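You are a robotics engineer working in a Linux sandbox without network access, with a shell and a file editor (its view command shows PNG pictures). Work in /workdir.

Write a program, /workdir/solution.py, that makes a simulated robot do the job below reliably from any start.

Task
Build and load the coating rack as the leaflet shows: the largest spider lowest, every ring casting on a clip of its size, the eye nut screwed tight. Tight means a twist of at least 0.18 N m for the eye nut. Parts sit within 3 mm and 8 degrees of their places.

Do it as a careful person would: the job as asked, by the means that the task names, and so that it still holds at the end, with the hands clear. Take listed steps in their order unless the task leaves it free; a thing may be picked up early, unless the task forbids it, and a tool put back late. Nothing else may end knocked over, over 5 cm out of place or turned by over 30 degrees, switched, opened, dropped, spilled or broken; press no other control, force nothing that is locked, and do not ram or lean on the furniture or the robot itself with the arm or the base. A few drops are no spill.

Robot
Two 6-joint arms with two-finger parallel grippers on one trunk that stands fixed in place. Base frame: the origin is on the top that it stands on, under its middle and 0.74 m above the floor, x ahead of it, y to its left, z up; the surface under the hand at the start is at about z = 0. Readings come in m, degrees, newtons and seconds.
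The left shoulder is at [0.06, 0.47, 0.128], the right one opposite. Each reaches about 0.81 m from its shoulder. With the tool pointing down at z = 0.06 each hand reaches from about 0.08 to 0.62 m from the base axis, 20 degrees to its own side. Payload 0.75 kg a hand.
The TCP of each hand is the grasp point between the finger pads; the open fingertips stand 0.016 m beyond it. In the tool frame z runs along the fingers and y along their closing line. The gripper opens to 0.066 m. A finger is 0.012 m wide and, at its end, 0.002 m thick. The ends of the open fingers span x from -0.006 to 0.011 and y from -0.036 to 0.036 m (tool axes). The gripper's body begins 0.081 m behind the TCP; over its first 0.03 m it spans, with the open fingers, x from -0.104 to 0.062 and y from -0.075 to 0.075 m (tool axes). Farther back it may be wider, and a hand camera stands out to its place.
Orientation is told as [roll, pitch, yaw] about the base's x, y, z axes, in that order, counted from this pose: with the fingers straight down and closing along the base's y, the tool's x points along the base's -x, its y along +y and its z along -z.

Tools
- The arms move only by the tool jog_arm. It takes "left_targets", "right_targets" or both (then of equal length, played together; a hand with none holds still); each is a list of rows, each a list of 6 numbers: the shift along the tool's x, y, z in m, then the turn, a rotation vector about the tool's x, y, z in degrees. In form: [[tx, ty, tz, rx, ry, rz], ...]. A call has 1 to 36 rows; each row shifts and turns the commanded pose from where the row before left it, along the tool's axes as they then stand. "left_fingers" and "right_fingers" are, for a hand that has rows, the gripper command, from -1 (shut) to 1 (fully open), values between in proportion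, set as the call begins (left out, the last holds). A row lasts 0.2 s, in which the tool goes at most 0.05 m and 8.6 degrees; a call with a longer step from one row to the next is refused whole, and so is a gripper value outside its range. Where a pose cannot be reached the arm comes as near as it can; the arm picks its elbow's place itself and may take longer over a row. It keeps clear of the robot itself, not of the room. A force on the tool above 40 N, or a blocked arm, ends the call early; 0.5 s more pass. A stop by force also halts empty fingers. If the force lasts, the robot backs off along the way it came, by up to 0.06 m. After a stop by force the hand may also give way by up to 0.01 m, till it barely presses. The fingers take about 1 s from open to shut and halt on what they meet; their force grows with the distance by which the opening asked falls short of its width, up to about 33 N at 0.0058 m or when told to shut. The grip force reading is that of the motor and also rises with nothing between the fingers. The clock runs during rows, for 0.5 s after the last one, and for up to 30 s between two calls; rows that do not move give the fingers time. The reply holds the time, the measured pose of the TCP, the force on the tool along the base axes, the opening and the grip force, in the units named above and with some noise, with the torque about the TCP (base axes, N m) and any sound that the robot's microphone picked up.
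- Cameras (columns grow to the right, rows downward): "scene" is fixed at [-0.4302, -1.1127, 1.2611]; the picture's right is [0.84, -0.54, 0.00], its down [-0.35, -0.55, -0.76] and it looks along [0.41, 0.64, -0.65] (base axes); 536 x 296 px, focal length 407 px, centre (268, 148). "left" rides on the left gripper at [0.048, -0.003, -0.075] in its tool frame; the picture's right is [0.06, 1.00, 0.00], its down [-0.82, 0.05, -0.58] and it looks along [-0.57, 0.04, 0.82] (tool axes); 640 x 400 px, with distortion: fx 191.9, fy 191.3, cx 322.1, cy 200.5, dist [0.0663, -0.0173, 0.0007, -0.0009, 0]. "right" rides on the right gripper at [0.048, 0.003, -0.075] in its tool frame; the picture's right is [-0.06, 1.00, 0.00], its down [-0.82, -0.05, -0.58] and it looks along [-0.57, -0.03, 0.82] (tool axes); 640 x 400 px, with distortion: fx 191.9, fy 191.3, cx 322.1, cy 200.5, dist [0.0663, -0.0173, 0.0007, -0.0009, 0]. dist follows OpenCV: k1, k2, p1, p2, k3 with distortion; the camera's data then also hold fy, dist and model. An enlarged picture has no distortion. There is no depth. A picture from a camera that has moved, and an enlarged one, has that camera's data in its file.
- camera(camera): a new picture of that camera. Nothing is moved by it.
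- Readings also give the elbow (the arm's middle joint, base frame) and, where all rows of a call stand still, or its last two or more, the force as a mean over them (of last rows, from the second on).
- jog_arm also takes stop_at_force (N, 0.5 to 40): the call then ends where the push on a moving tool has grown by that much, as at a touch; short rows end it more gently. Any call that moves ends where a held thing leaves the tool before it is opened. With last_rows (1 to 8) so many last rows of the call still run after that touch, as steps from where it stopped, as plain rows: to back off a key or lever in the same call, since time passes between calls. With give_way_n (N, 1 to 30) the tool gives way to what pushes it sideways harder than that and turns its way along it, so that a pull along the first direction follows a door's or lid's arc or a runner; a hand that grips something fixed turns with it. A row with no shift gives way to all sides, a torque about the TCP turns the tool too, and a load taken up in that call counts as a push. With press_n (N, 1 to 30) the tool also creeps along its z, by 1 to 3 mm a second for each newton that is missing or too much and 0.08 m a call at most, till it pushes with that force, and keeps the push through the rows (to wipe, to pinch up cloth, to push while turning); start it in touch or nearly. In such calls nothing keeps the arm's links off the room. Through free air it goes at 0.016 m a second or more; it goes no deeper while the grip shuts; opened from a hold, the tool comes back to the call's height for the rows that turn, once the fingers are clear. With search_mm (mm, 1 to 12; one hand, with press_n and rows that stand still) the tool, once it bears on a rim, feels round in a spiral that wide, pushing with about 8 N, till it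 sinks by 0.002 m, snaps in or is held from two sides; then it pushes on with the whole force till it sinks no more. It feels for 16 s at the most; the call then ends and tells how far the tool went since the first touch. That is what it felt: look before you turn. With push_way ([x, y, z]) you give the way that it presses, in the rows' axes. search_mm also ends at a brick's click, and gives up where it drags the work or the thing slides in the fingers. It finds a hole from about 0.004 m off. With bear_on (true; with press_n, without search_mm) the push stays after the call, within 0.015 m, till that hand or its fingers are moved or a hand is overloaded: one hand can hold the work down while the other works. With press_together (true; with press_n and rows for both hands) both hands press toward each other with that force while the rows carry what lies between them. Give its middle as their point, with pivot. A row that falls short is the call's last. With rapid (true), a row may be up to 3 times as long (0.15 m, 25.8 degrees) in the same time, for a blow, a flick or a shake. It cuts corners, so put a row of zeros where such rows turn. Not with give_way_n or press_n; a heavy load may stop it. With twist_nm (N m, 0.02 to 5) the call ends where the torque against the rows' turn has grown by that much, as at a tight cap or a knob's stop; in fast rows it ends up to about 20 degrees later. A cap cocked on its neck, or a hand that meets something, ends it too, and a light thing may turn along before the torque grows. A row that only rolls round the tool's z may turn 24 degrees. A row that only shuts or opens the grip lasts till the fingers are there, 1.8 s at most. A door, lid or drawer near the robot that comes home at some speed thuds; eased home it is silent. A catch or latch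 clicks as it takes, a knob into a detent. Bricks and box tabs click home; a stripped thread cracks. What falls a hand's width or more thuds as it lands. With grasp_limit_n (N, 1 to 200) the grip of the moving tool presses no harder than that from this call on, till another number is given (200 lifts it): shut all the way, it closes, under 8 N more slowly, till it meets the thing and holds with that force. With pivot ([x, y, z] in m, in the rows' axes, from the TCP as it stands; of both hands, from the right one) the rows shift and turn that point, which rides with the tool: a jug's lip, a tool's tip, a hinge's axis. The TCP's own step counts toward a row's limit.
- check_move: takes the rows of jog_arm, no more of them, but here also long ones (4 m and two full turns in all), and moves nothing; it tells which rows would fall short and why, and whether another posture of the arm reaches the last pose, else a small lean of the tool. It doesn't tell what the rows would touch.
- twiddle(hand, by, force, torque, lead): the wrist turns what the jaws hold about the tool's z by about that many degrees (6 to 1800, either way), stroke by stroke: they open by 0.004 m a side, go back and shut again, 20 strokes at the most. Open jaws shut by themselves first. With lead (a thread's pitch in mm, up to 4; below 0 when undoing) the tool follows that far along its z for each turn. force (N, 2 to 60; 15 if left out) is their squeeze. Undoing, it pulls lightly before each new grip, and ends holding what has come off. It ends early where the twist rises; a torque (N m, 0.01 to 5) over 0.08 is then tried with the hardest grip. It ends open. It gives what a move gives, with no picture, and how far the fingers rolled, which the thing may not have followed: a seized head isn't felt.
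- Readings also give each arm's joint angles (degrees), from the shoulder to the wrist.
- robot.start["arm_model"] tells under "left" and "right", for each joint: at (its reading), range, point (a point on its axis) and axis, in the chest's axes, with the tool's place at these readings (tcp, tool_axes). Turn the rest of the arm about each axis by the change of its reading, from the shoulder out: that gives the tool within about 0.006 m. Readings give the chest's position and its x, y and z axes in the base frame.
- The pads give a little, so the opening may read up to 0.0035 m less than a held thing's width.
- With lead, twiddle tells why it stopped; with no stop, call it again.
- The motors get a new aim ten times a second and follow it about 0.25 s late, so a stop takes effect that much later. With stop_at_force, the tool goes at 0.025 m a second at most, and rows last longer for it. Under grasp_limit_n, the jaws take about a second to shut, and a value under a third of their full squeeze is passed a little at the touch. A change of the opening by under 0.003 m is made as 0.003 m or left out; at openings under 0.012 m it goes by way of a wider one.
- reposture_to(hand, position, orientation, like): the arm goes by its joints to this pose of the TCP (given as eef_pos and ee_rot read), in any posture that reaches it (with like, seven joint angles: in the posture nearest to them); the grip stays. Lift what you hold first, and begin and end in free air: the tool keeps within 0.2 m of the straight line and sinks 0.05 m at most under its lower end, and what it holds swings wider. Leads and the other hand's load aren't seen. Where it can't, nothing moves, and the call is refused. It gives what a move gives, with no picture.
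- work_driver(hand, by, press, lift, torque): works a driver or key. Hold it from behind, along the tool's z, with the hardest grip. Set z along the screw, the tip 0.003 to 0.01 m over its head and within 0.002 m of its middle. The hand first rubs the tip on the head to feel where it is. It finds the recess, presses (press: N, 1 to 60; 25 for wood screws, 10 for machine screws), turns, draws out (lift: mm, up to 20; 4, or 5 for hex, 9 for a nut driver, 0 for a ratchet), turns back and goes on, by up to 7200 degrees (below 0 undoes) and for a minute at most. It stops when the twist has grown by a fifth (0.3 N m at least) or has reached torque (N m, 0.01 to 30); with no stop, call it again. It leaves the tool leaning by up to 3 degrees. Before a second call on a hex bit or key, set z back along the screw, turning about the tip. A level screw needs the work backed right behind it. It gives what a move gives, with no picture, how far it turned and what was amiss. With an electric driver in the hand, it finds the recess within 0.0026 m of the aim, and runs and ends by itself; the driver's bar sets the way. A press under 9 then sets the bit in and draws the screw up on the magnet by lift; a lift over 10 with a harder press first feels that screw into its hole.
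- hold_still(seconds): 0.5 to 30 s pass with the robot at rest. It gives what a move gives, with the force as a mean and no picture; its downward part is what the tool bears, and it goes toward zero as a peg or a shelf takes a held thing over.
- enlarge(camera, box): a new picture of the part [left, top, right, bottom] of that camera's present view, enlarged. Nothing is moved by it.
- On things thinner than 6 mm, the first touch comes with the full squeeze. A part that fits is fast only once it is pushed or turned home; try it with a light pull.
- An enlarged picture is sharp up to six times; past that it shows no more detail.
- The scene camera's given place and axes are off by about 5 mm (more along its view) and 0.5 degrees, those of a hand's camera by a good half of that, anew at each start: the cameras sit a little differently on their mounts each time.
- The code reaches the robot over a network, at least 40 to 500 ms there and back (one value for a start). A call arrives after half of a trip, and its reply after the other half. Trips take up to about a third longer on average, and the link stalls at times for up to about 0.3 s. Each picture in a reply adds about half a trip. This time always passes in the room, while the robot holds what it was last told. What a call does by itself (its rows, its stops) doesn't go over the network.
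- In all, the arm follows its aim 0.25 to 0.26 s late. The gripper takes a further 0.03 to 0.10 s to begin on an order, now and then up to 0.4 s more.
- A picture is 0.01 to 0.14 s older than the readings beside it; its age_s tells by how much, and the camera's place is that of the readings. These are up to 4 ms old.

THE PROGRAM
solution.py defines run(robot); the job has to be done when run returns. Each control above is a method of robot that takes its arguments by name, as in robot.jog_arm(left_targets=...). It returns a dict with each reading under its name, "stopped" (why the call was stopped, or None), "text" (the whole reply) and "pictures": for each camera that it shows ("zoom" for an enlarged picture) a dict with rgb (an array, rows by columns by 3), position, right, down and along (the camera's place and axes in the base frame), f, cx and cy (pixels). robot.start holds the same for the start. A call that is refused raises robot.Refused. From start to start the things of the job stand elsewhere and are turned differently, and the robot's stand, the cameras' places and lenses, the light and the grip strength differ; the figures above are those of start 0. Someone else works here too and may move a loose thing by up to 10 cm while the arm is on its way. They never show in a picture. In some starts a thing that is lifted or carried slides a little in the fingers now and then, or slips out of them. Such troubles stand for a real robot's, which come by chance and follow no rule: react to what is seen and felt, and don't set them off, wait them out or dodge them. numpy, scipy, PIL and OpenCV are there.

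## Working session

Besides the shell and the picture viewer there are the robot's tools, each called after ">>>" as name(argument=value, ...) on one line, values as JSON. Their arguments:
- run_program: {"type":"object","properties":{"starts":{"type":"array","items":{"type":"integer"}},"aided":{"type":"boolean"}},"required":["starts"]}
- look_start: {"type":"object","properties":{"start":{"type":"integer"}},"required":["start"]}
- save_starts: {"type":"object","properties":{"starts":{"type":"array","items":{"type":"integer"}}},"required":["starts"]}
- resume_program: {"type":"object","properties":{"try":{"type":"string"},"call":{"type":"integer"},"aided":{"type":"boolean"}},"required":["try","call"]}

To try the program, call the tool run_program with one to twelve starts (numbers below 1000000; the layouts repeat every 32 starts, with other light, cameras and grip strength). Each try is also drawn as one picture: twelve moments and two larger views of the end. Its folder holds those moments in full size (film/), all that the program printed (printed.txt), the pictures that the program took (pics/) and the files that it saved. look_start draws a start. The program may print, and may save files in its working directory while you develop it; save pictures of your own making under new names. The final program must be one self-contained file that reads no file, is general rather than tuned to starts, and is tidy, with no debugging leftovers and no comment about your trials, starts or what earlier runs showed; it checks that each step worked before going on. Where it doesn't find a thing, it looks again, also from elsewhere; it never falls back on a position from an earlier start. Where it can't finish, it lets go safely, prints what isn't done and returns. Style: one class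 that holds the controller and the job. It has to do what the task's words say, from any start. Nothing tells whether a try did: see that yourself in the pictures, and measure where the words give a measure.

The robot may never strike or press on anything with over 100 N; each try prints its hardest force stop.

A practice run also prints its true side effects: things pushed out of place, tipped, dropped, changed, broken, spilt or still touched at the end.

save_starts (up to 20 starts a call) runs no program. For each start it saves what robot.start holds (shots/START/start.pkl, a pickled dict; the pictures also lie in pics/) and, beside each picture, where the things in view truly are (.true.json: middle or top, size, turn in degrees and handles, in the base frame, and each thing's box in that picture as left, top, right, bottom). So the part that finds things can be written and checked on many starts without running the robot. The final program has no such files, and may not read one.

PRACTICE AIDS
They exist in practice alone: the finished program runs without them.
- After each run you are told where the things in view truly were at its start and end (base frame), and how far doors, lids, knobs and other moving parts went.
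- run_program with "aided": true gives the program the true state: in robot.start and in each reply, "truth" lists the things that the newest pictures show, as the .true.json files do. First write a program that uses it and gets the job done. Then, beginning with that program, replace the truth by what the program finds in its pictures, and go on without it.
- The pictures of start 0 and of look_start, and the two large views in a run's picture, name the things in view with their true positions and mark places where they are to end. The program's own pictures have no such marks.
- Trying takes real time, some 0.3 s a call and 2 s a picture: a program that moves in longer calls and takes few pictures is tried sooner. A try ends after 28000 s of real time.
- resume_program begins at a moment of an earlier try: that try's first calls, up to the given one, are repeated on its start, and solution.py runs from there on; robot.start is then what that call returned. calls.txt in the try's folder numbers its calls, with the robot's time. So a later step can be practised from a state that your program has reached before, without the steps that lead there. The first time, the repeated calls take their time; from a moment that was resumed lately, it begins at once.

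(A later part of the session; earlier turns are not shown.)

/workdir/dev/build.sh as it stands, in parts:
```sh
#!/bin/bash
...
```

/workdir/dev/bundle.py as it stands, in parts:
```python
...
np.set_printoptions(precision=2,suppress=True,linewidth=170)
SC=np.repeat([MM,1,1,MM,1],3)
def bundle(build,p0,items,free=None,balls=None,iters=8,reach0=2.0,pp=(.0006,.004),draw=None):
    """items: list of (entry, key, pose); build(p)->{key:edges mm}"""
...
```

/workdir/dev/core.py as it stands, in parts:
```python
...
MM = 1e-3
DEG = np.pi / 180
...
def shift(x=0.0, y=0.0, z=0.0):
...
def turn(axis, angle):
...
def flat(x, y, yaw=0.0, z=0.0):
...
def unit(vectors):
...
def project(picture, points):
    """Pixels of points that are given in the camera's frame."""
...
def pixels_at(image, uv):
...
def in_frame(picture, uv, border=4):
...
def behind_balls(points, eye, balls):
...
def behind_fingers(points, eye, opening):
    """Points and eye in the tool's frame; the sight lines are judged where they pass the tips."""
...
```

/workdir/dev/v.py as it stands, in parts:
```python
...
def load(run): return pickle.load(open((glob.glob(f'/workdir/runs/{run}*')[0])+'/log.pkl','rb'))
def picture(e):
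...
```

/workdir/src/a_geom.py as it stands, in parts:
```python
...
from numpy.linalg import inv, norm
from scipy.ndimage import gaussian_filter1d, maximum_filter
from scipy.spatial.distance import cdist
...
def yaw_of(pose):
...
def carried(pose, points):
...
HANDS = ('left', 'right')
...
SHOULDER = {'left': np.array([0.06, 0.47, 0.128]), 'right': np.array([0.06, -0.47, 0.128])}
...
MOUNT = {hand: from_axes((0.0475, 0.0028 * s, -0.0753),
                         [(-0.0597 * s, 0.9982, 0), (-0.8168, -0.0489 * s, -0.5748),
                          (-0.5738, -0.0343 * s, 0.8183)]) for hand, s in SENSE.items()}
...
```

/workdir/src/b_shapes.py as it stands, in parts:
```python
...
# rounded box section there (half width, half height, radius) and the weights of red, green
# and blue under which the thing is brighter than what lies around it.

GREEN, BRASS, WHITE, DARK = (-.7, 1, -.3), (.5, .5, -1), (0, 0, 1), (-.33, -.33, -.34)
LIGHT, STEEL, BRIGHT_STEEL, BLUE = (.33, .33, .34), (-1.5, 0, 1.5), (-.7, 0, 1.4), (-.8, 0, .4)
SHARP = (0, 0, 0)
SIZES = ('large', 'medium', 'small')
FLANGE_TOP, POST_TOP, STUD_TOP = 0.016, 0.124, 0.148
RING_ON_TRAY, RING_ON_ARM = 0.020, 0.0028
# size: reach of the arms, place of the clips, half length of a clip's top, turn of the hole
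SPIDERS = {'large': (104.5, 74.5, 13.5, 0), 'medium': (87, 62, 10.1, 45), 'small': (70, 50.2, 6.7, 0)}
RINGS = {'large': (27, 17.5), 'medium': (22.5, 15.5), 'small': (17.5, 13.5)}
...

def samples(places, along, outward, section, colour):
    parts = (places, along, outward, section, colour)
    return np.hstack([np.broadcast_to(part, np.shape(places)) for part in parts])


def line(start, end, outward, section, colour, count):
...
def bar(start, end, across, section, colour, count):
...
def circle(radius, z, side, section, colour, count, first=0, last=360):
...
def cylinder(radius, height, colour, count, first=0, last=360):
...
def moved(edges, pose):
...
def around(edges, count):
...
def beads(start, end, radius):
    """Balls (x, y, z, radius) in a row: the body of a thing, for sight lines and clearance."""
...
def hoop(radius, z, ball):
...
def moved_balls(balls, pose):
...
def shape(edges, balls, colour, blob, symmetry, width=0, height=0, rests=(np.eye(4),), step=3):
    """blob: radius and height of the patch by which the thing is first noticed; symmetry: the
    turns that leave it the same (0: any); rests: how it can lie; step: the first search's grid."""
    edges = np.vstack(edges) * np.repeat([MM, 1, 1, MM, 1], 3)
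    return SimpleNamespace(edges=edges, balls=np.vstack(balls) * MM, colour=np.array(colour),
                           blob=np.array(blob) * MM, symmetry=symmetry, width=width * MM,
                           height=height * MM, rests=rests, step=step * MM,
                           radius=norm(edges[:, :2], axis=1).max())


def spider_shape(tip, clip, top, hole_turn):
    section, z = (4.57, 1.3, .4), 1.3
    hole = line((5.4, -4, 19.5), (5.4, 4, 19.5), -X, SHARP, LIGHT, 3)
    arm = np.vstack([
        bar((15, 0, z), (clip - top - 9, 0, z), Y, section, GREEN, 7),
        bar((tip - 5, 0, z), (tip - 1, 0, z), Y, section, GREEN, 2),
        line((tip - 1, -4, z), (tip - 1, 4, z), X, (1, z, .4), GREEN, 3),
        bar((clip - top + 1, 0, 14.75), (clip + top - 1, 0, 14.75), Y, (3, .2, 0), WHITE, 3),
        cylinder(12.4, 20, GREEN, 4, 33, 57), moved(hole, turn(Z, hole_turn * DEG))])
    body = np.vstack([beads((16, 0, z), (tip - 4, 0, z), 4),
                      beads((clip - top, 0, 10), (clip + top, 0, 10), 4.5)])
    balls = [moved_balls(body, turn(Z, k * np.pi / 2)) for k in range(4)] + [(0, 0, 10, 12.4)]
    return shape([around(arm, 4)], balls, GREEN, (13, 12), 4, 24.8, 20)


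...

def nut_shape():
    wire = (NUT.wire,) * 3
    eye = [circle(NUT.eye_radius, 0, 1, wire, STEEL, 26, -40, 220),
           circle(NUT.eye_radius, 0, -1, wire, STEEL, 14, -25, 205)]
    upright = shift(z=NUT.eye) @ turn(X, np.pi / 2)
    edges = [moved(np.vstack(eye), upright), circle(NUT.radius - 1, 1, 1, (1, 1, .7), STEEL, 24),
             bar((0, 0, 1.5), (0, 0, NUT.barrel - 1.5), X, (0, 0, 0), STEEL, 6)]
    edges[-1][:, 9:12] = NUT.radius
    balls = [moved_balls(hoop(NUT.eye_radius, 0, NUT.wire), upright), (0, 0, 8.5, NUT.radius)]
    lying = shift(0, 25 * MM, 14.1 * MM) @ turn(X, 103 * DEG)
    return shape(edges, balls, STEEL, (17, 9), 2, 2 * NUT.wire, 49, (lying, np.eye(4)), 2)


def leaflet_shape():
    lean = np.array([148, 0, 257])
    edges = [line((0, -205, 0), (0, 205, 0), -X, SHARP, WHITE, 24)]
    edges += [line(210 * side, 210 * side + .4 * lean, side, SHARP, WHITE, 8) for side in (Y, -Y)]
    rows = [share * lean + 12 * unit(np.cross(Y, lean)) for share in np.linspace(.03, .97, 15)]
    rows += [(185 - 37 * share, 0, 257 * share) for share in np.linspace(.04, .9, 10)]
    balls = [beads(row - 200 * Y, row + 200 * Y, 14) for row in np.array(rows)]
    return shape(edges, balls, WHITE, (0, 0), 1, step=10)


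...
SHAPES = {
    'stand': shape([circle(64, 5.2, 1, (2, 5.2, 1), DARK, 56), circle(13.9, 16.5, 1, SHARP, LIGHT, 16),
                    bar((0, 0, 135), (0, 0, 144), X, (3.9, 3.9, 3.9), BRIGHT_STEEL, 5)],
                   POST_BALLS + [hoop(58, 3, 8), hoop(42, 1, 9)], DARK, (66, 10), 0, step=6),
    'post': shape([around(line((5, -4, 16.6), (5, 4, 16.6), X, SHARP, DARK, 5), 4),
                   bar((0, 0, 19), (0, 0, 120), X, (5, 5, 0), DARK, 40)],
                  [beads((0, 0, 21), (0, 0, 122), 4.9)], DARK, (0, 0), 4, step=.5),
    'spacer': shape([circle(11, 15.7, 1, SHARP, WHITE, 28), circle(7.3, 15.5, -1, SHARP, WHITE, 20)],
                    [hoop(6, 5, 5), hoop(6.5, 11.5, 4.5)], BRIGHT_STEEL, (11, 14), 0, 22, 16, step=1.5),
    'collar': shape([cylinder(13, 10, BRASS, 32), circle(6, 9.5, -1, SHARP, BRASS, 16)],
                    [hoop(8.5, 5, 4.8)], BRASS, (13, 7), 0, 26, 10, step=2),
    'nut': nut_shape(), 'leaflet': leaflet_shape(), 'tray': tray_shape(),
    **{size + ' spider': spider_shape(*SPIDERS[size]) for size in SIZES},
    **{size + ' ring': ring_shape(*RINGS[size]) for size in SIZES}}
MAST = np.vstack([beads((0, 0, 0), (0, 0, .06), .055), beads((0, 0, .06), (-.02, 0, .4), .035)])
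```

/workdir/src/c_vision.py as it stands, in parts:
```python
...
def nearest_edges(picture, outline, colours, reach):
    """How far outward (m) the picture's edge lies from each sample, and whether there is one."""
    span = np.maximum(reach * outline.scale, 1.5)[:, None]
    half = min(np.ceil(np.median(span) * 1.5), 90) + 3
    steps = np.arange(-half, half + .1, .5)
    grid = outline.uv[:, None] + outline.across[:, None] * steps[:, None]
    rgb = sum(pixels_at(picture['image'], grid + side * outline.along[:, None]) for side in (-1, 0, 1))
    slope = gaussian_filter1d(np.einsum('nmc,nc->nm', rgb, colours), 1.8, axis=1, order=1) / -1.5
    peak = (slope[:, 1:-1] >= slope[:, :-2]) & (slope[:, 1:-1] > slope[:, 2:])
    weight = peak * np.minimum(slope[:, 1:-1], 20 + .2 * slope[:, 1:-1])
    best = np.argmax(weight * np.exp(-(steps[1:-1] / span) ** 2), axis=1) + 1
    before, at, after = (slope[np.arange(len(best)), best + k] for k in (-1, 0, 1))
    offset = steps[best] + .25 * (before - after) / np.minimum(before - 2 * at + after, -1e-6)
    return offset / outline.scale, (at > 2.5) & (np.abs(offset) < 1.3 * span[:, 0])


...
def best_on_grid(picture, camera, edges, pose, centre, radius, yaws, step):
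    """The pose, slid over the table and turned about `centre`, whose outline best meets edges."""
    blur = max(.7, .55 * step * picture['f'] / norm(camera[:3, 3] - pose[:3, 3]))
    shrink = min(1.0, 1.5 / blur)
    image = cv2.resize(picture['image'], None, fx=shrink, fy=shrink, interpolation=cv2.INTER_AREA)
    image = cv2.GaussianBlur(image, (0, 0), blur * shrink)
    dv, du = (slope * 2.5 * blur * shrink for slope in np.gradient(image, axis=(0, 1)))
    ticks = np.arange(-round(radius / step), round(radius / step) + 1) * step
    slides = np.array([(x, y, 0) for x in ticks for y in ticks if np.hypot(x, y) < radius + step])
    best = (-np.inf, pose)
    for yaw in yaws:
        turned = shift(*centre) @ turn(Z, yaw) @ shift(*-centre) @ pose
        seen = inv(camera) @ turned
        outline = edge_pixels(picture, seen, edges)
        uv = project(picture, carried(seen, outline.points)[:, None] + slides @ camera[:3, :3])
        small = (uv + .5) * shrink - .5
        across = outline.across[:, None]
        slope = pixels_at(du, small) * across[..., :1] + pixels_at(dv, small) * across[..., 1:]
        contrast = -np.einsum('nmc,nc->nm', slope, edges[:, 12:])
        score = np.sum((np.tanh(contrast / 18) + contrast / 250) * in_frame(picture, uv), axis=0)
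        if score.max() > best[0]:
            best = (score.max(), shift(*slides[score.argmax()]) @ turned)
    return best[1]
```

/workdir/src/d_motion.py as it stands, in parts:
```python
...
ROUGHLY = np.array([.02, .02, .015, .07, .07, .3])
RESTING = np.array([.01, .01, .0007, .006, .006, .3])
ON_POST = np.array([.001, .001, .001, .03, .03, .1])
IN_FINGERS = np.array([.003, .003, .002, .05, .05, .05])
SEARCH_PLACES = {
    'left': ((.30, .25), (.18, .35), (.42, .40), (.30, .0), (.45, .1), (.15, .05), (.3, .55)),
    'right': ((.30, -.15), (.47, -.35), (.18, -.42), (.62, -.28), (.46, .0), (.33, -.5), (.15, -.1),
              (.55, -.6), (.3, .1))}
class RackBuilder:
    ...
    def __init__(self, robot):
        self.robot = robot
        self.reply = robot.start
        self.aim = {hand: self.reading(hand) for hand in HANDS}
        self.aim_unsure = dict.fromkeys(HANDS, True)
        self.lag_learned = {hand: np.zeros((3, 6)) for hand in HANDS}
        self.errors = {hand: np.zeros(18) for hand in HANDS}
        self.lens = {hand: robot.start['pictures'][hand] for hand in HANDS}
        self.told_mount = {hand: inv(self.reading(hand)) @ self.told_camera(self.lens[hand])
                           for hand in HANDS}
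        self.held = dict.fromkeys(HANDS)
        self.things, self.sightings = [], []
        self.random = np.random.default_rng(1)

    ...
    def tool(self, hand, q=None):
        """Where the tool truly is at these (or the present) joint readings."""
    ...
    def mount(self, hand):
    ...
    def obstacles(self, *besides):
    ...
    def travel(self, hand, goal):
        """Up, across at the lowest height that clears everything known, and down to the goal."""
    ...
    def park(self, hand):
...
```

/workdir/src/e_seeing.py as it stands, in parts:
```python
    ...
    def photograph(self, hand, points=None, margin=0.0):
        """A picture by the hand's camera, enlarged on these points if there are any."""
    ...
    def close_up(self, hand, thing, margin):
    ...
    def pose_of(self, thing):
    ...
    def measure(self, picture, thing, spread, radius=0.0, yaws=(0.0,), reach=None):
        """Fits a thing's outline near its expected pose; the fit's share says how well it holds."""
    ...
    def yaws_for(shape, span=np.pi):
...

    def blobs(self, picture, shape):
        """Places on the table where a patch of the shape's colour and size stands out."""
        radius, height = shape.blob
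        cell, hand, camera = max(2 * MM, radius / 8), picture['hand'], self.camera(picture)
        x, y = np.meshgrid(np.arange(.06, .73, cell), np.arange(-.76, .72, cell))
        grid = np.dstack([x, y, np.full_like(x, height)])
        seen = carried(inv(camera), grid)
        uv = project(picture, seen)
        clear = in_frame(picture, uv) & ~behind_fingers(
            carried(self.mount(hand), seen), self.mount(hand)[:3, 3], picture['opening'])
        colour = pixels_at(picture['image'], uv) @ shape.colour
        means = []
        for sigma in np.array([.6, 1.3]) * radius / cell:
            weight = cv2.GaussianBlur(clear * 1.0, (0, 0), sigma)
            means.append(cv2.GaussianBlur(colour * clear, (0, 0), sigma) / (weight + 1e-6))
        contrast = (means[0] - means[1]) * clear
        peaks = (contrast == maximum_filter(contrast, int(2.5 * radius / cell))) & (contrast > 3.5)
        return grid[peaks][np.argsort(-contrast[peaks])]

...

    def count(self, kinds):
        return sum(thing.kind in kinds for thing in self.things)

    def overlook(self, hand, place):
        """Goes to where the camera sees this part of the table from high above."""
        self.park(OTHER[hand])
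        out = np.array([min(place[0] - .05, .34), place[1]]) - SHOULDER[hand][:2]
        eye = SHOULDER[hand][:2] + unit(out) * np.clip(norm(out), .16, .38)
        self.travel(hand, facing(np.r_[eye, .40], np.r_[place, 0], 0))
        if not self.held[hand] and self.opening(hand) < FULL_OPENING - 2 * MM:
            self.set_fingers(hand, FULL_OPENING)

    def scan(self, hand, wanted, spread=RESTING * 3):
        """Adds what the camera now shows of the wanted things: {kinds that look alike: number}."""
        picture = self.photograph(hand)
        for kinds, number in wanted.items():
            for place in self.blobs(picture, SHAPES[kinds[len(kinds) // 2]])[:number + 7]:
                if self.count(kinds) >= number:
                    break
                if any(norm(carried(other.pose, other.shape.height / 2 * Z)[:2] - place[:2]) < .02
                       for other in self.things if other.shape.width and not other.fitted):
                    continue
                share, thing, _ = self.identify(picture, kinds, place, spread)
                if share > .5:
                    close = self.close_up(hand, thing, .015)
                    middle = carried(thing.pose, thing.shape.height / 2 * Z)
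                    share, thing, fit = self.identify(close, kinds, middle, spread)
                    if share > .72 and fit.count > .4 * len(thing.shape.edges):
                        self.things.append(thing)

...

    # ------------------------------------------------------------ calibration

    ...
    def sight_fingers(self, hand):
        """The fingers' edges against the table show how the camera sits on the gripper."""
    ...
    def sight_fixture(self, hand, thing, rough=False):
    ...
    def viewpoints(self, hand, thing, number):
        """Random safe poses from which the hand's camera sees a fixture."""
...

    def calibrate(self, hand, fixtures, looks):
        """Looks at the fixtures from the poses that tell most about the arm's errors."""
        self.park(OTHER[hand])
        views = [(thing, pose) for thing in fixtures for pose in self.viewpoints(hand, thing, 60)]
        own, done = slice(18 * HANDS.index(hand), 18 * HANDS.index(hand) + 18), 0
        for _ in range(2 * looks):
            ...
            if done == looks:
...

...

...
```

View /workdir/view/a.png

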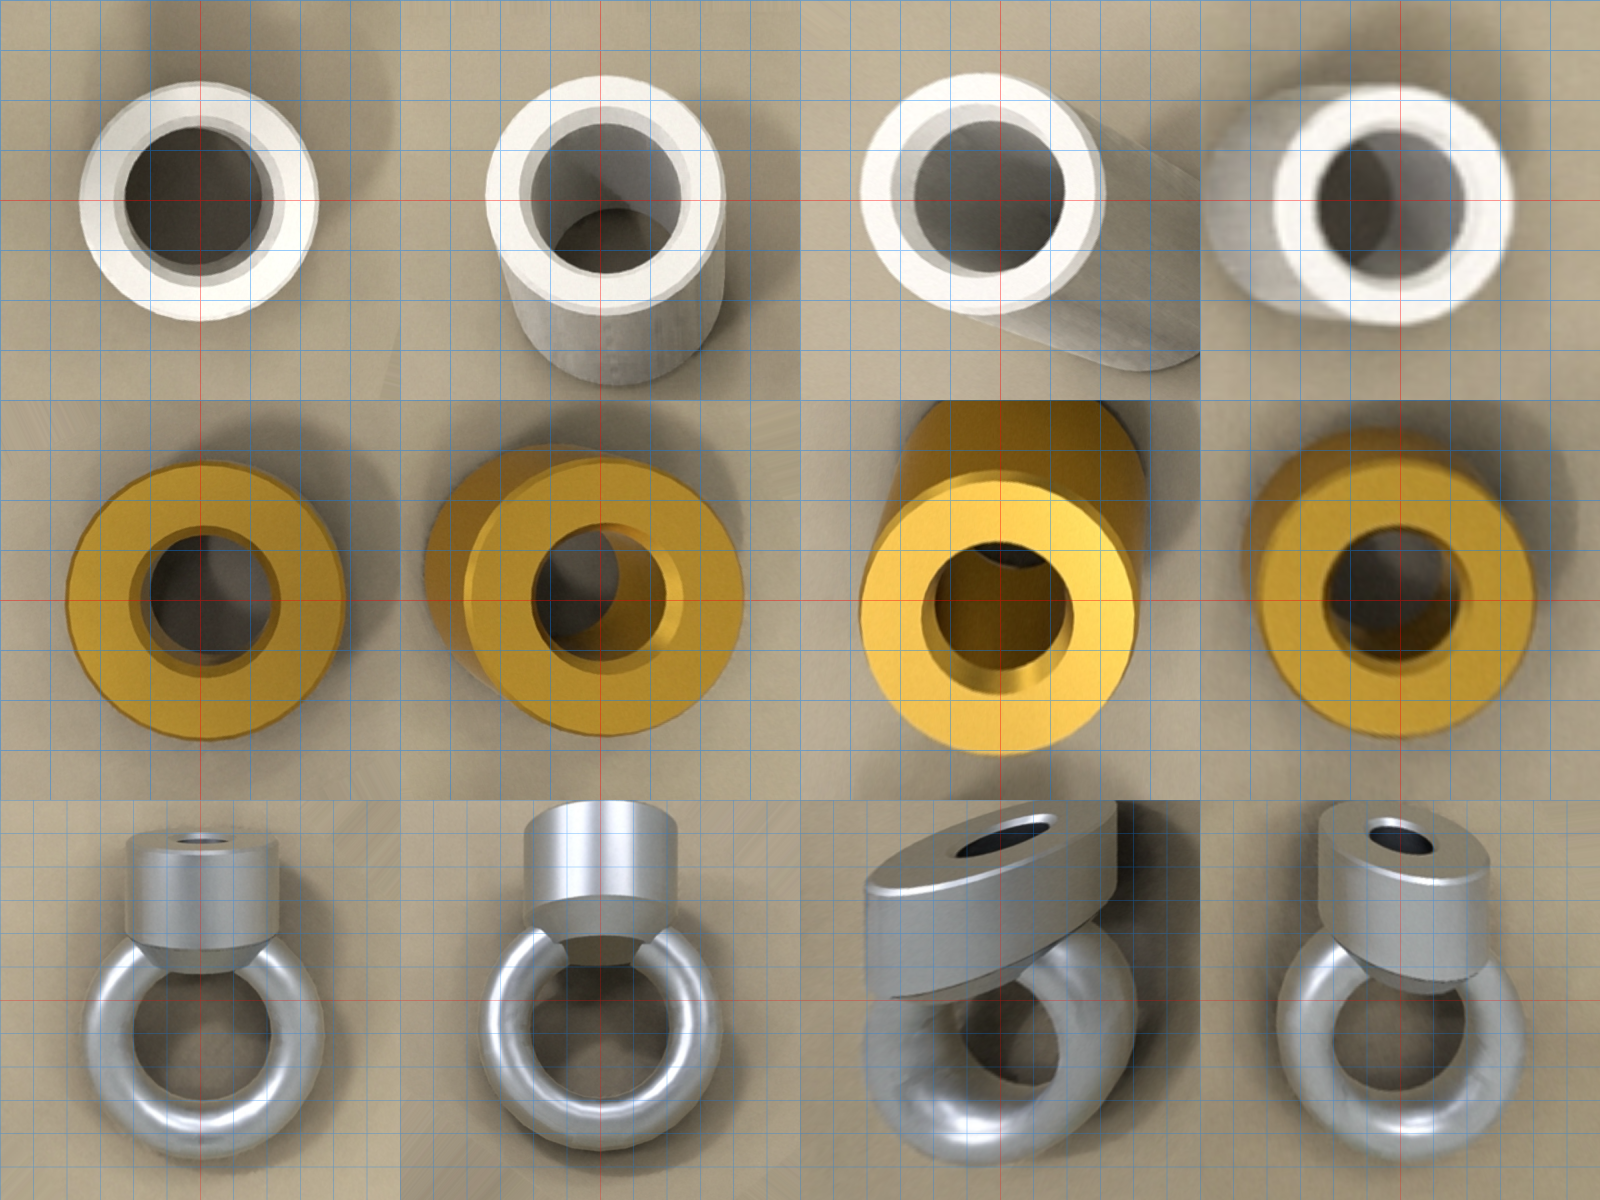

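```bash
cd /workdir && python3 - <<'E'
import re
s=open('src/b_shapes.py').read()
a=s.index("RING_ON_TRAY, RING_ON_ARM"); b=s.index("def samples(")
s=s[:a]+'''RING_ON_TRAY, RING_ON_ARM = 0.020, 0.003
# size: reach of the spider's arms, place of its clips, turn of its hole; the half length and
# half width of the ring's hole and the ring's wall
SIZES = {'large': (104.4, 75, 0, 19, 8.1, 8.1), 'medium': (87, 62, 45, 15.7, 7.1, 7),
         'small': (70, 50, 0, 12, 6.1, 5.9)}
# Half of a ring's outer edge: shares of the hole's half length and half width, plus walls.
RING_EDGE = np.array([(0, -1, 0, -.94), (1, -1, .3, -.89), (1, -1, .95, -.55), (1, -1, 1, 0),
                      (1, 1, .81, .2), (1, 1, .64, .75), (1, 1, .1, 1.2), (.55, 1, 0, 1.38),
                      (0, 1, 0, 1.43)])
NUT = SimpleNamespace(radius=11.5, barrel=15.5, eye=30, eye_radius=14.25, wire=3.75)


'''+s[b:]
s=s.replace("SIZES = ('large', 'medium', 'small')\n","")
a=s.index("def spider_shape"); b=s.index("def nut_shape")
s=s[:a]+'''def spider_shape(tip, clip, hole_turn, half_length, half_width, _):
    section, z = (.745 * half_width, .7, .4), 1.9
    long, wide = .9 * half_length - 4.25, half_width - 3.3
    hole = line((5.3, -4, 19.7), (5.3, 4, 19.7), -X, SHARP, LIGHT, 3)
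    arm = np.vstack([
        bar((16, 0, z), (clip - long - 9, 0, z), Y, section, GREEN, 7),
        bar((tip - 5, 0, z), (tip - 1, 0, z), Y, section, GREEN, 2),
        line((tip - 1, -3, z), (tip - 1, 3, z), X, (1, .7, .4), GREEN, 3),
        bar((clip - long + 1, 0, 14.9), (clip + long - 1, 0, 14.9), Y, (wide, .2, 0), WHITE, 3),
        bar((clip, -2.5, 14.9), (clip, 2.5, 14.9), X, (long, .2, 0), WHITE, 2),
        cylinder(12.25, 20, GREEN, 4, 33, 57), moved(hole, turn(Z, hole_turn * DEG))])
    body = np.vstack([beads((16, 0, z), (tip - 4, 0, z), 4),
                      beads((clip - long, 0, 10), (clip + long, 0, 10), 4.5)])
    balls = [moved_balls(body, turn(Z, k * np.pi / 2)) for k in range(4)] + [(0, 0, 10, 12.3)]
    return shape([around(arm, 4)], balls, GREEN, (13, 12), 4, 24.5, 20)


def ring_shape(half_length, half_width, wall):
    """Its origin lies under the middle of the hole; the bulged side is toward +y."""
    hole = np.array([half_length, half_width])
    outer = np.c_[RING_EDGE[:, :2] * hole + RING_EDGE[:, 2:] * wall, np.full(len(RING_EDGE), 2.5)]
    inner = np.c_[np.array([(0, 1), (1, 1), (1, -1), (0, -1)]) * hole, np.full(4, 3.2)]
    edges = []
    for points, half in ((outer, 2.5), (inner, .8)):
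        for start, end in zip(points, points[1:]):
            out, count = unit(np.cross(end - start, Z)), int(norm(end - start) / 3.5) + 1
            for mirror in ((1, 1, 1), (-1, 1, 1)):
                edges.append(line((start - half * out) * mirror, (end - half * out) * mirror,
                                  out * mirror, (half,) * 3, WHITE, count))
    a, b = hole + wall / 2
    corners = [(a, -b, 2.5), (a, b + 1, 2.5), (-a, b + 1, 2.5), (-a, -b, 2.5), (a, -b, 2.5)]
    balls = [beads(p, q, wall / 2) for p, q in zip(corners, corners[1:])]
    return shape(edges, balls, WHITE, (.8 * a, 3), 1, np.ptp(outer[:, 1]), 5, step=2)


'''+s[b:]
s=s.replace("""shape([circle(11, 15.7, 1, SHARP, WHITE, 28), circle(7.3, 15.5, -1, SHARP, WHITE, 20)],
                    [hoop(6, 5, 5), hoop(6.5, 11.5, 4.5)], BRIGHT_STEEL, (11, 14), 0, 22, 16, step=1.5)""","""shape([circle(11.9, 15.8, 1, SHARP, WHITE, 28), circle(7.5, 15.3, -1, SHARP, WHITE, 20)],
                    [hoop(7, 5, 5), hoop(7.5, 11.5, 4.5)], BRIGHT_STEEL, (12, 14), 0, 24, 16, step=1.5)""")
s=s.replace("""shape([cylinder(13, 10, BRASS, 32), circle(6, 9.5, -1, SHARP, BRASS, 16)],
                    [hoop(8.5, 5, 4.8)], BRASS, (13, 7), 0, 26, 10, step=2)""","""shape([cylinder(13.9, 9.8, BRASS, 32), circle(6.5, 9, -1, SHARP, BRASS, 16)],
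                    [hoop(9.3, 5, 4.8)], BRASS, (14, 7), 0, 28, 10, step=2)""")
s=s.replace("""    **{size + ' spider': spider_shape(*SPIDERS[size]) for size in SIZES},
    **{size + ' ring': ring_shape(*RINGS[size]) for size in SIZES}}""","""    **{size + ' spider': spider_shape(*sizes) for size, sizes in SIZES.items()},
    **{size + ' ring': ring_shape(*sizes[3:]) for size, sizes in SIZES.items()}}""")
open('src/b_shapes.py','w').write(s)
s=open('src/c_vision.py').read()
s=s.replace("""    slope = gaussian_filter1d(np.einsum('nmc,nc->nm', rgb, colours), 1.8, axis=1, order=1) / -1.5
""","""    change = gaussian_filter1d(rgb, 1.8, axis=1, order=1) / -1.5
    slope = np.einsum('nmc,nc->nm', change, colours[:, :3]) + colours[:, 3:] * norm(change, axis=2)
""")
s=s.replace("contrast = -np.einsum('nmc,nc->nm', slope, edges[:, 12:])","contrast = edges[:, 15:] * norm(slope, axis=2) - np.einsum('nmc,nc->nm', slope, edges[:, 12:15])")
open('src/c_vision.py','w').write(s)
s=open('src/b_shapes.py').read()
s=s.replace("""GREEN, BRASS, WHITE, DARK = (-.7, 1, -.3), (.5, .5, -1), (0, 0, 1), (-.33, -.33, -.34)
LIGHT, STEEL, BRIGHT_STEEL, BLUE = (.33, .33, .34), (-1.5, 0, 1.5), (-.7, 0, 1.4), (-.8, 0, .4)""","""GREEN, BRASS, WHITE, BLUE = (-.7, 1, -.3, 0), (.5, .5, -1, 0), (0, 0, 1, 0), (-.8, 0, .4, 0)
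DARK, LIGHT, BRIGHT_STEEL = (-.33, -.33, -.34, 0), (.33, .33, .34, 0), (-.7, 0, 1.4, 0)
STEEL, MIRROR = (-1.5, 0, 1.5, 0), (-1, 0, 1, .3)""")
s=s.replace("""# and blue under which the thing is brighter than what lies around it.""","""# and blue under which the thing is brighter than what lies around it, and of any change at all.""")
s=s.replace("np.repeat([MM, 1, 1, MM, 1], 3)","TO_METRES").replace("SHARP = (0, 0, 0)\n","SHARP = (0, 0, 0)\nTO_METRES = np.repeat([MM, 1, 1, MM, 1], (3, 3, 3, 3, 4))\n")
s=s.replace("return np.hstack([np.broadcast_to(part, np.shape(places)) for part in parts])","return np.hstack([np.broadcast_to(part, (len(places), np.shape(part)[-1])) for part in parts])")
s=s.replace("colour=np.array(colour)","colour=np.array(colour[:3])")
open('src/b_shapes.py','w').write(s)
s=open('dev/bundle.py').read().replace("SC=np.repeat([MM,1,1,MM,1],3)","SC=TO_METRES"); open('dev/bundle.py','w').write(s)
E
dev/build.sh
cat > dev/b2.py <<'E'
from bundle import *
for C in ((-1,0,1,.3),(-.7,0,.7,.5),(0,0,0,.6),(-1.3,-.3,.9,.3)):
  def build(p):
    wire=(p['w'],)*3
    eye=[circle(p['er'],0,1,wire,C,26,-35,215),circle(p['er'],0,-1,wire,C,14,-25,205)]
    up=shift(z=p['ez'])@turn(X,np.pi/2)
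    side=bar((0,0,1.5),(0,0,p['b']-1.5),X,(0,0,0),C,6); side[:,9:12]=p['R']
    nut=np.vstack([moved(np.vstack(eye),up),circle(p['R']-1,1,1,(1,1,.9),C,24),side])
    return dict(nut=nut)
  p=dict(w=3.75,er=14.25,ez=30,b=15,R=11.5)
  n0=flat(.4153,-.430,84.7*DEG,.0155)@turn(X,103*DEG)
  items=[(P[25+j],'nut',n0) for j in range(5)]
  bundle(build,p,items,free=[k for k in p if k not in('b',)],draw='view/b.png' if C[0]==-1 else None,reach0=1.5,balls={k:SHAPES[k].balls for k in('nut','spacer','collar')},iters=12)
E
python3 dev/b2.py
```

```text
{'w': 3.91, 'er': 14.34, 'ez': 29.5, 'R': 11.42}
sd [0.02 0.05 0.1  0.04]
shares [0.71 0.95 0.8  0.87 0.88]
nut [ 415.2  -429.98   15.03] [102.39  -0.32  85.  ]
dev [0.31 0.37 0.36 0.11 0.55 0.02]
{'w': 3.92, 'er': 14.32, 'ez': 29.49, 'R': 11.42}
sd [0.02 0.05 0.1  0.04]
shares [0.86 0.86 0.87 0.95 0.95]
nut [ 415.21 -430.     14.96] [102.06  -0.49  85.  ]
dev [0.41 0.46 0.26 0.21 0.61 0.03]
{'w': 3.97, 'er': 14.33, 'ez': 29.45, 'R': 11.44}
sd [0.02 0.05 0.1  0.04]
shares [0.75 0.78 0.89 0.92 0.95]
nut [ 415.25 -430.03   15.04] [102.13  -0.45  84.89]
dev [0.42 0.39 0.18 0.19 0.58 0.03]
{'w': 3.53, 'er': 14.48, 'ez': 30.1, 'R': 11.22}
sd [0.02 0.05 0.11 0.05]
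shares [0.7  0.64 0.63 0.54 0.53]
nut [ 415.34 -430.45   15.47] [102.5    0.1   84.37]
dev [0.66 1.31 0.68 0.39 0.11 0.03]
```

```bash
cd /workdir && python3 - <<'E'
s=open('src/b_shapes.py').read()
s=s.replace("STEEL, MIRROR = (-1.5, 0, 1.5, 0), (-1, 0, 1, .3)","STEEL, MIRROR = (-1.5, 0, 1.5, 0), (-.7, 0, .7, .5)")
s=s.replace("NUT = SimpleNamespace(radius=11.5, barrel=15.5, eye=30, eye_radius=14.25, wire=3.75)","NUT = SimpleNamespace(radius=11.4, barrel=15.5, eye=29.5, eye_radius=14.3, wire=3.9)")
a=s.index("def nut_shape"); b=s.index("def leaflet_shape")
s=s[:a]+'''def nut_shape():
    """Its eye stands in the plane of x and z."""
    wire, upright = (NUT.wire,) * 3, shift(z=NUT.eye) @ turn(X, np.pi / 2)
    eye = [circle(NUT.eye_radius, 0, 1, wire, MIRROR, 26, -35, 215),
           circle(NUT.eye_radius, 0, -1, wire, MIRROR, 14, -25, 205)]
    edges = [moved(np.vstack(eye), upright), circle(NUT.radius - 1, 1, 1, (1, 1, .9), MIRROR, 24),
             bar(1.5 * Z, (NUT.barrel - 1.5) * Z, X, (NUT.radius,) * 3, MIRROR, 6)]
    balls = [moved_balls(hoop(NUT.eye_radius, 0, NUT.wire), upright), hoop(5.5, 5.5, 6), hoop(5.5, 11, 6)]
    lying = shift(0, 24 * MM, 13.6 * MM) @ turn(X, 102.5 * DEG)
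    return shape(edges, balls, STEEL, (17, 9), 2, 2 * NUT.wire, 48, (lying, np.eye(4)), 2)


'''+s[b:]
open('src/b_shapes.py','w').write(s)
E
dev/build.sh; python3 dev/v.py 011 list 0:62 | head -40; python3 - <<'E'
import sys; sys.path.insert(0,'/workdir/dev')
from v import *
L=load('011'); P=[e for e in L if e['kind']=='pic' and 10<e['n']<63 and e['pic']['f']>400]
ims=[cv2.resize(picture(e)['rgb'][:,:,::-1],(480,300),interpolation=cv2.INTER_AREA) for e in P[3:19]]
cv2.imwrite('/workdir/view/a.png',np.vstack([np.hstack(ims[i:i+4]) for i in range(0,len(ims)//4*4,4)]))
E
```

```text
9 r z3.0 
11 r z2.3 
13 r full stand 0.95 73 (328,-0,-5); stand 0.26 6 (335,-786,2)
14 r z4.1 stand 0.96 73 (328,-0,-5)
15 r z2.8 stand 0.96 75 (328,-0,-5)
17 r z2.3 stand 0.97 76 (304,16,2)
19 r z1.5 stand 0.95 74 (305,17,-1)
21 r z1.8 stand 0.95 73 (304,16,-0)
23 r z2.8 stand 1.00 79 (304,12,-0)
25 r z2.1 stand 0.95 74 (306,15,1)
27 r z2.4 stand 0.95 58 (307,14,1)
29 r z2.7 stand 0.99 70 (306,14,-0)
31 r z2.0 stand 0.90 70 (307,14,-0)
33 r z2.2 stand 0.98 61 (306,13,-0)
37 l z3.0 
39 l z2.3 
41 l full tray 1.00 60 (313,331,2); tray 0.05 2 (702,422,1)
42 l z2.2 tray 1.00 60 (313,331,2)
43 l z1.8 tray 1.00 60 (313,331,2)
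45 l z1.5 stand 0.98 62 (306,8,-2)
47 l z1.0 tray 0.90 38 (304,330,-0)
50 l z1.6 stand 0.97 65 (308,12,-2)
52 l z2.7 stand 1.00 72 (311,13,0)
54 l z2.9 stand 0.90 71 (308,11,-2)
56 l z2.1 stand 0.95 62 (311,10,0)
58 l z2.1 stand 0.90 70 (312,11,1)
60 l z3.1 stand 0.97 76 (311,11,-0)
62 l z2.6 stand 1.00 51 (312,12,0)
```

View /workdir/view/a.png

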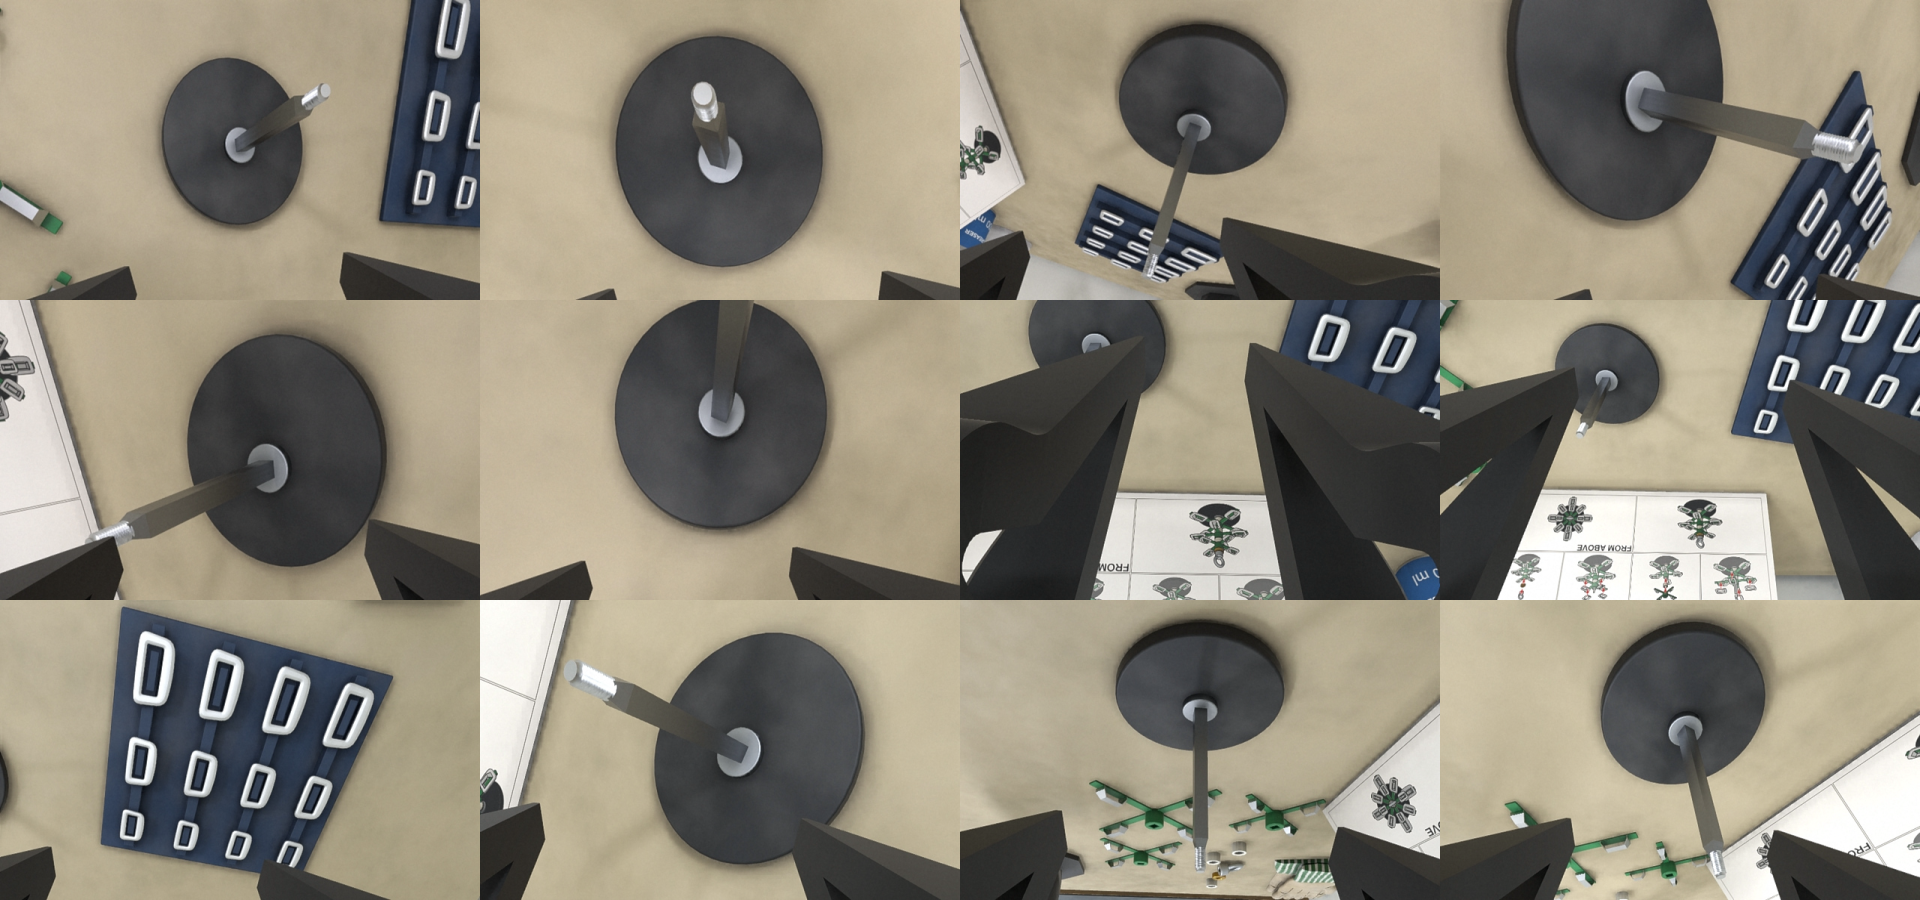

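```bash
cd /workdir && python3 - <<'E'
s=open('src/b_shapes.py').read()
s=s.replace("""    'post': shape([around(line((5, -4, 16.6), (5, 4, 16.6), X, SHARP, DARK, 5), 4),
                   bar((0, 0, 19), (0, 0, 120), X, (5, 5, 0), DARK, 40)],
                  [beads((0, 0, 21), (0, 0, 122), 4.9)], DARK, (0, 0), 4, step=.5),""","""    'post': shape([around(line((5, -4, 16.3), (5, 4, 16.3), X, SHARP, DARK, 8), 4),
                   bar((0, 0, 17), (0, 0, 26), X, (5, 5, 0), DARK, 8),
                   circle(13.9, 16, 1, SHARP, LIGHT, 24)],
                  [beads((0, 0, 22), (0, 0, 122), 5.5)], DARK, (0, 0), 4, step=.6),""")
s=s.replace("""                           radius=norm(edges[:, :2], axis=1).max())""","""                           radius=norm(edges[:, :3] - height * MM / 2 * Z, axis=1).max())""")
s=s.replace("MAST = np","""SPIDERS = tuple(size + ' spider' for size in SIZES)
RINGS = tuple(size + ' ring' for size in SIZES)
MAST = np""")
open('src/b_shapes.py','w').write(s)

s=open('src/e_seeing.py').read()
a=s.index("    def blobs("); b=s.index("    def count(")
s=s[:a]+'''    def on_tray(self, points, margin=0.0):
        inside = np.zeros(points.shape[:-1], bool)
        for tray in self.all_of('tray'):
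            inside |= np.all(np.abs(carried(inv(tray.pose), points)[..., :2]) < TRAY_HALF + margin, axis=-1)
        return inside

    def blobs(self, picture, shape, floor):
        """Places at the floor's height where a patch of the shape's colour and size stands out."""
        radius, height = shape.blob
        cell, hand, camera = max(2 * MM, radius / 8), picture['hand'], self.camera(picture)
        x, y = np.meshgrid(np.arange(.0, .73, cell), np.arange(-.76, .72, cell))
        grid = np.dstack([x, y, np.full_like(x, floor + height)])
        seen = carried(inv(camera), grid)
        uv = project(picture, seen)
        clear = in_frame(picture, uv) & ~behind_fingers(
            carried(self.mount(hand), seen), self.mount(hand)[:3, 3], picture['opening'])
        clear &= self.on_tray(grid) == (floor > 0)
        colour = grey_closing(pixels_at(picture['image'], uv) @ shape.colour, int(1.3 * radius / cell))
        means = []
        for sigma in np.array([.6, 1.3]) * radius / cell:
            weight = cv2.GaussianBlur(clear * 1.0, (0, 0), sigma)
            means.append(cv2.GaussianBlur(colour * clear, (0, 0), sigma) / (weight + 1e-6))
        contrast = (means[0] - means[1]) * clear
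        peaks = (contrast == maximum_filter(contrast, int(2.5 * radius / cell))) & (contrast > 2.5)
        return grid[peaks][np.argsort(-contrast[peaks])]

    def explained(self, picture, place):
        """Whether a known thing lies at this place or hides it."""
        balls = self.obstacles(*self.all_of('tray'))
        middles = [self.middle(thing) for thing in self.things if thing.shape.width]
        return (behind_balls(place[None], self.camera(picture)[:3, 3], balls * (1, 1, 1, 1.3))[0]
                or np.min(norm(balls[:, :3] - place, axis=1) - balls[:, 3]) < 4 * MM
                or any(norm(middle - place) < .015 for middle in middles))

    @staticmethod
    def new_thing(kind, pose):
        return SimpleNamespace(kind=kind, shape=SHAPES[kind], pose=pose, grip=None, fitted=False)

    def middle(self, thing):
        return carried(self.pose_of(thing), thing.shape.height / 2 * Z)

    def identify(self, picture, kinds, place, floor, spread):
        """Which of these kinds, lying how, best explains what the picture shows at a place."""
        candidates = []
        for kind in kinds:
            shape = SHAPES[kind]
            for rest in shape.rests:
                thing = self.new_thing(kind, flat(*place[:2], z=floor) @ rest)
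                fit = self.measure(picture, thing, spread, 4 * shape.step, self.yaws_for(shape))
                thing.pose = fit.pose
                candidates.append((fit.share * min(1, fit.count / len(shape.edges) / .55), thing))
        return max(candidates, key=lambda candidate: candidate[0])

    def all_of(self, *kinds):
        return [thing for thing in self.things if thing.kind in kinds]

'''+s[s.index("    def overlook("):]
a=s.index("    def scan("); b=s.index("    # ------------------------------------------------------------ calibration")
s=s[:a]+'''    def scan(self, hand, wanted, spread):
        """Adds what the camera now shows of the wanted things: {kinds that look alike: number}."""
        picture = self.photograph(hand)
        for kinds, number in wanted.items():
            for floor in (RING_ON_TRAY, 0) if kinds[0] in RINGS else (0,):
                places, misses = self.blobs(picture, SHAPES[kinds[len(kinds) // 2]], floor), 0
                for place in places:
                    if len(self.all_of(*kinds)) >= number or misses > 5:
                        break
                    if self.explained(picture, place):
                        continue
                    share, thing = self.identify(picture, kinds, place, floor, spread)
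                    if share > .55:
                        close = self.close_up(hand, thing, .015)
                        share, thing = self.identify(close, kinds, self.middle(thing), floor, spread)
                    if share > .74 and not self.explained(picture, self.middle(thing)):
                        self.things.append(thing)
                    else:
                        misses += 1

    def search(self, hands, wanted, first=(), spread=LOOSELY):
        """Looks over the table, from more and more places, until all wanted things are known."""
        for hand in hands:
            for place in tuple(first) + SEARCH_PLACES[hand]:
                wanted = {kinds: n for kinds, n in wanted.items() if len(self.all_of(*kinds)) < n}
                if not wanted:
                    return
                self.overlook(hand, place)
                self.scan(hand, wanted, spread)
        for kinds, number in wanted.items():
            if len(self.all_of(*kinds)) < number:
                raise RuntimeError(f'could not find every {" or ".join(kinds)}')

    def find_leaflet(self, hand):
        """The leaflet's board stands behind the work, where the gripper's body could meet it."""
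        behind = self.stand.pose[:2, 3] + (.2, 0)
        for side in (0, .12, -.12):
            self.overlook(hand, behind + (0, side))
            leaflet = self.new_thing('leaflet', flat(*behind))
            fit = self.measure(self.photograph(hand), leaflet, LOOSELY, .3, np.linspace(-.4, .4, 17))
            if fit.share > .7 and fit.count > .55 * len(leaflet.shape.edges):
                leaflet.pose = fit.pose
                self.things.append(leaflet)
                return
        raise RuntimeError('could not find the leaflet')

    def find_post_turn(self, hand):
        """Turns the stand's frame to the flats of its square post, as several close looks show them."""
        flange, turns = carried(self.stand.pose, FLANGE_TOP * Z), []

        def awkwardness(pose):
            sight = carried(pose, MOUNT[hand][:3, 3]) - flange
            return norm(sight) + .4 * abs(np.arcsin(unit(sight)[2]) - 58 * DEG)

        for pose in sorted(self.viewpoints(hand, self.stand, 80), key=awkwardness)[:10]:
            self.travel(hand, pose)
            post = self.new_thing('post', self.stand.pose)
            fit = self.measure(self.close_up(hand, post, .006), post, ON_POST, .004, self.yaws_for(post.shape))
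            if fit.share > .7 and fit.count > .5 * len(post.shape.edges):
                turns.append(np.exp(4j * yaw_of(fit.pose)))
                agreeing = [other for other in turns if abs(other - turns[-1]) < 4 * 3 * DEG]
                if len(agreeing) == 3:
                    self.stand.pose = flat(*flange[:2], np.angle(sum(agreeing)) / 4)
                    return
        raise RuntimeError('could not see how the post is turned')

'''+s[b:]
s=s.replace("""    def calibrate(self""","""    def calibrate(self""")
s=s.rstrip('\n')+'''

    def survey(self):
        """Calibrates both arms and finds everything that the job needs."""
        for hand in HANDS:
            self.travel(hand, shift(z=max(0, .26 - self.tool(hand)[2, 3])) @ self.tool(hand))
            self.park(hand)
        for hand, kind in (('right', 'stand'), ('left', 'tray')):
            self.overlook(hand, (.2, SHOULDER[hand][1] / 3))
            self.search([hand], {(kind,): 1}, spread=ROUGHLY)
            self.sight_fixture(hand, self.things[-1], rough=True)
            self.sight_fingers(hand)
            self.calibrate(hand, self.all_of('stand', 'tray'), 9)
        self.stand, tray = self.things
        self.search(HANDS, {RINGS: 12}, [tray.pose[:2, 3]])
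        near = 'left' if self.stand.pose[1, 3] > 0 else 'right'
        self.find_leaflet(near)
        self.find_post_turn(near)
        self.search(HANDS[::-1], {SPIDERS: 3, ('collar',): 1, ('spacer',): 3, ('nut',): 1})
'''
open('src/e_seeing.py','w').write(s)
s=open('src/b_shapes.py').read()
s=s.replace("RING_ON_TRAY, RING_ON_ARM = 0.020, 0.003\n","RING_ON_TRAY, RING_ON_ARM = 0.020, 0.003\nTRAY_HALF = np.array([0.112, 0.135])\n")
open('src/b_shapes.py','w').write(s)
s=open('src/a_geom.py').read()
s=s.replace("gaussian_filter1d, maximum_filter","gaussian_filter1d, grey_closing, maximum_filter")
open('src/a_geom.py','w').write(s)
s=open('src/d_motion.py').read()
s=s.replace("""RESTING = np.array([.01, .01, .0007, .006, .006, .3])
ON_POST = np.array([.001, .001, .001, .03, .03, .1])""","""LOOSELY = np.array([.03, .03, .002, .015, .015, .5])
RESTING = np.array([.01, .01, .0015, .006, .006, .3])
ON_POST = np.array([.002, .002, .0015, .02, .02, .2])""")
s=s.replace("        self.things, self.sightings = [], []\n","        self.stand, self.things, self.sightings = None, [], []\n")
open('src/d_motion.py','w').write(s)
E
python3 dev/v.py 011 9,11,37,39 2 1; cat dev/fing.py | head -20
```

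```text
import pickle, numpy as np, cv2
from scipy.spatial.transform import Rotation as Rot
np.set_printoptions(precision=4,suppress=True,linewidth=150)
for h in ('left','right'):
  tiles=[];PP=[];RR=[]
  for s in range(32):
    d=pickle.load(open(f'shots/{s}/start.pkl','rb'))
    p=d['pictures'][h]
    Rt=Rot.from_euler('xyz',d[h+'_ee_rot'],degrees=True).as_matrix()@np.diag([-1,1,-1.])
    pos=Rt.T@(p['position']-d[h+'_eef_pos']); PP.append(pos); RR.append(Rt.T@np.array([p['right'],p['down'],p['along']]).T)
    t=cv2.resize(p['rgb'][140:200,230:410,::-1],None,fx=2,fy=2,interpolation=cv2.INTER_CUBIC)
    cv2.line(t,(0,40),(360,40),(0,0,255));cv2.line(t,(56,0),(56,120),(0,0,255));cv2.line(t,(310,0),(310,120),(0,0,255))
    cv2.putText(t,f'{s} {pos[0]*1e3:.1f} {pos[1]*1e3:.1f} {pos[2]*1e3:.1f}',(80,110),0,0.5,(0,0,255),1)
    tiles.append(t)
  print(h,np.mean(PP,0),np.std(PP,0)); M=Rot.from_matrix(RR).mean(); print(M.as_matrix().T, np.degrees((M.inv()*Rot.from_matrix(RR)).as_rotvec()).std(0))
  cv2.imwrite(f'view/{h}.png',np.vstack([np.hstack(tiles[i:i+4]) for i in range(0,32,4)]))
```

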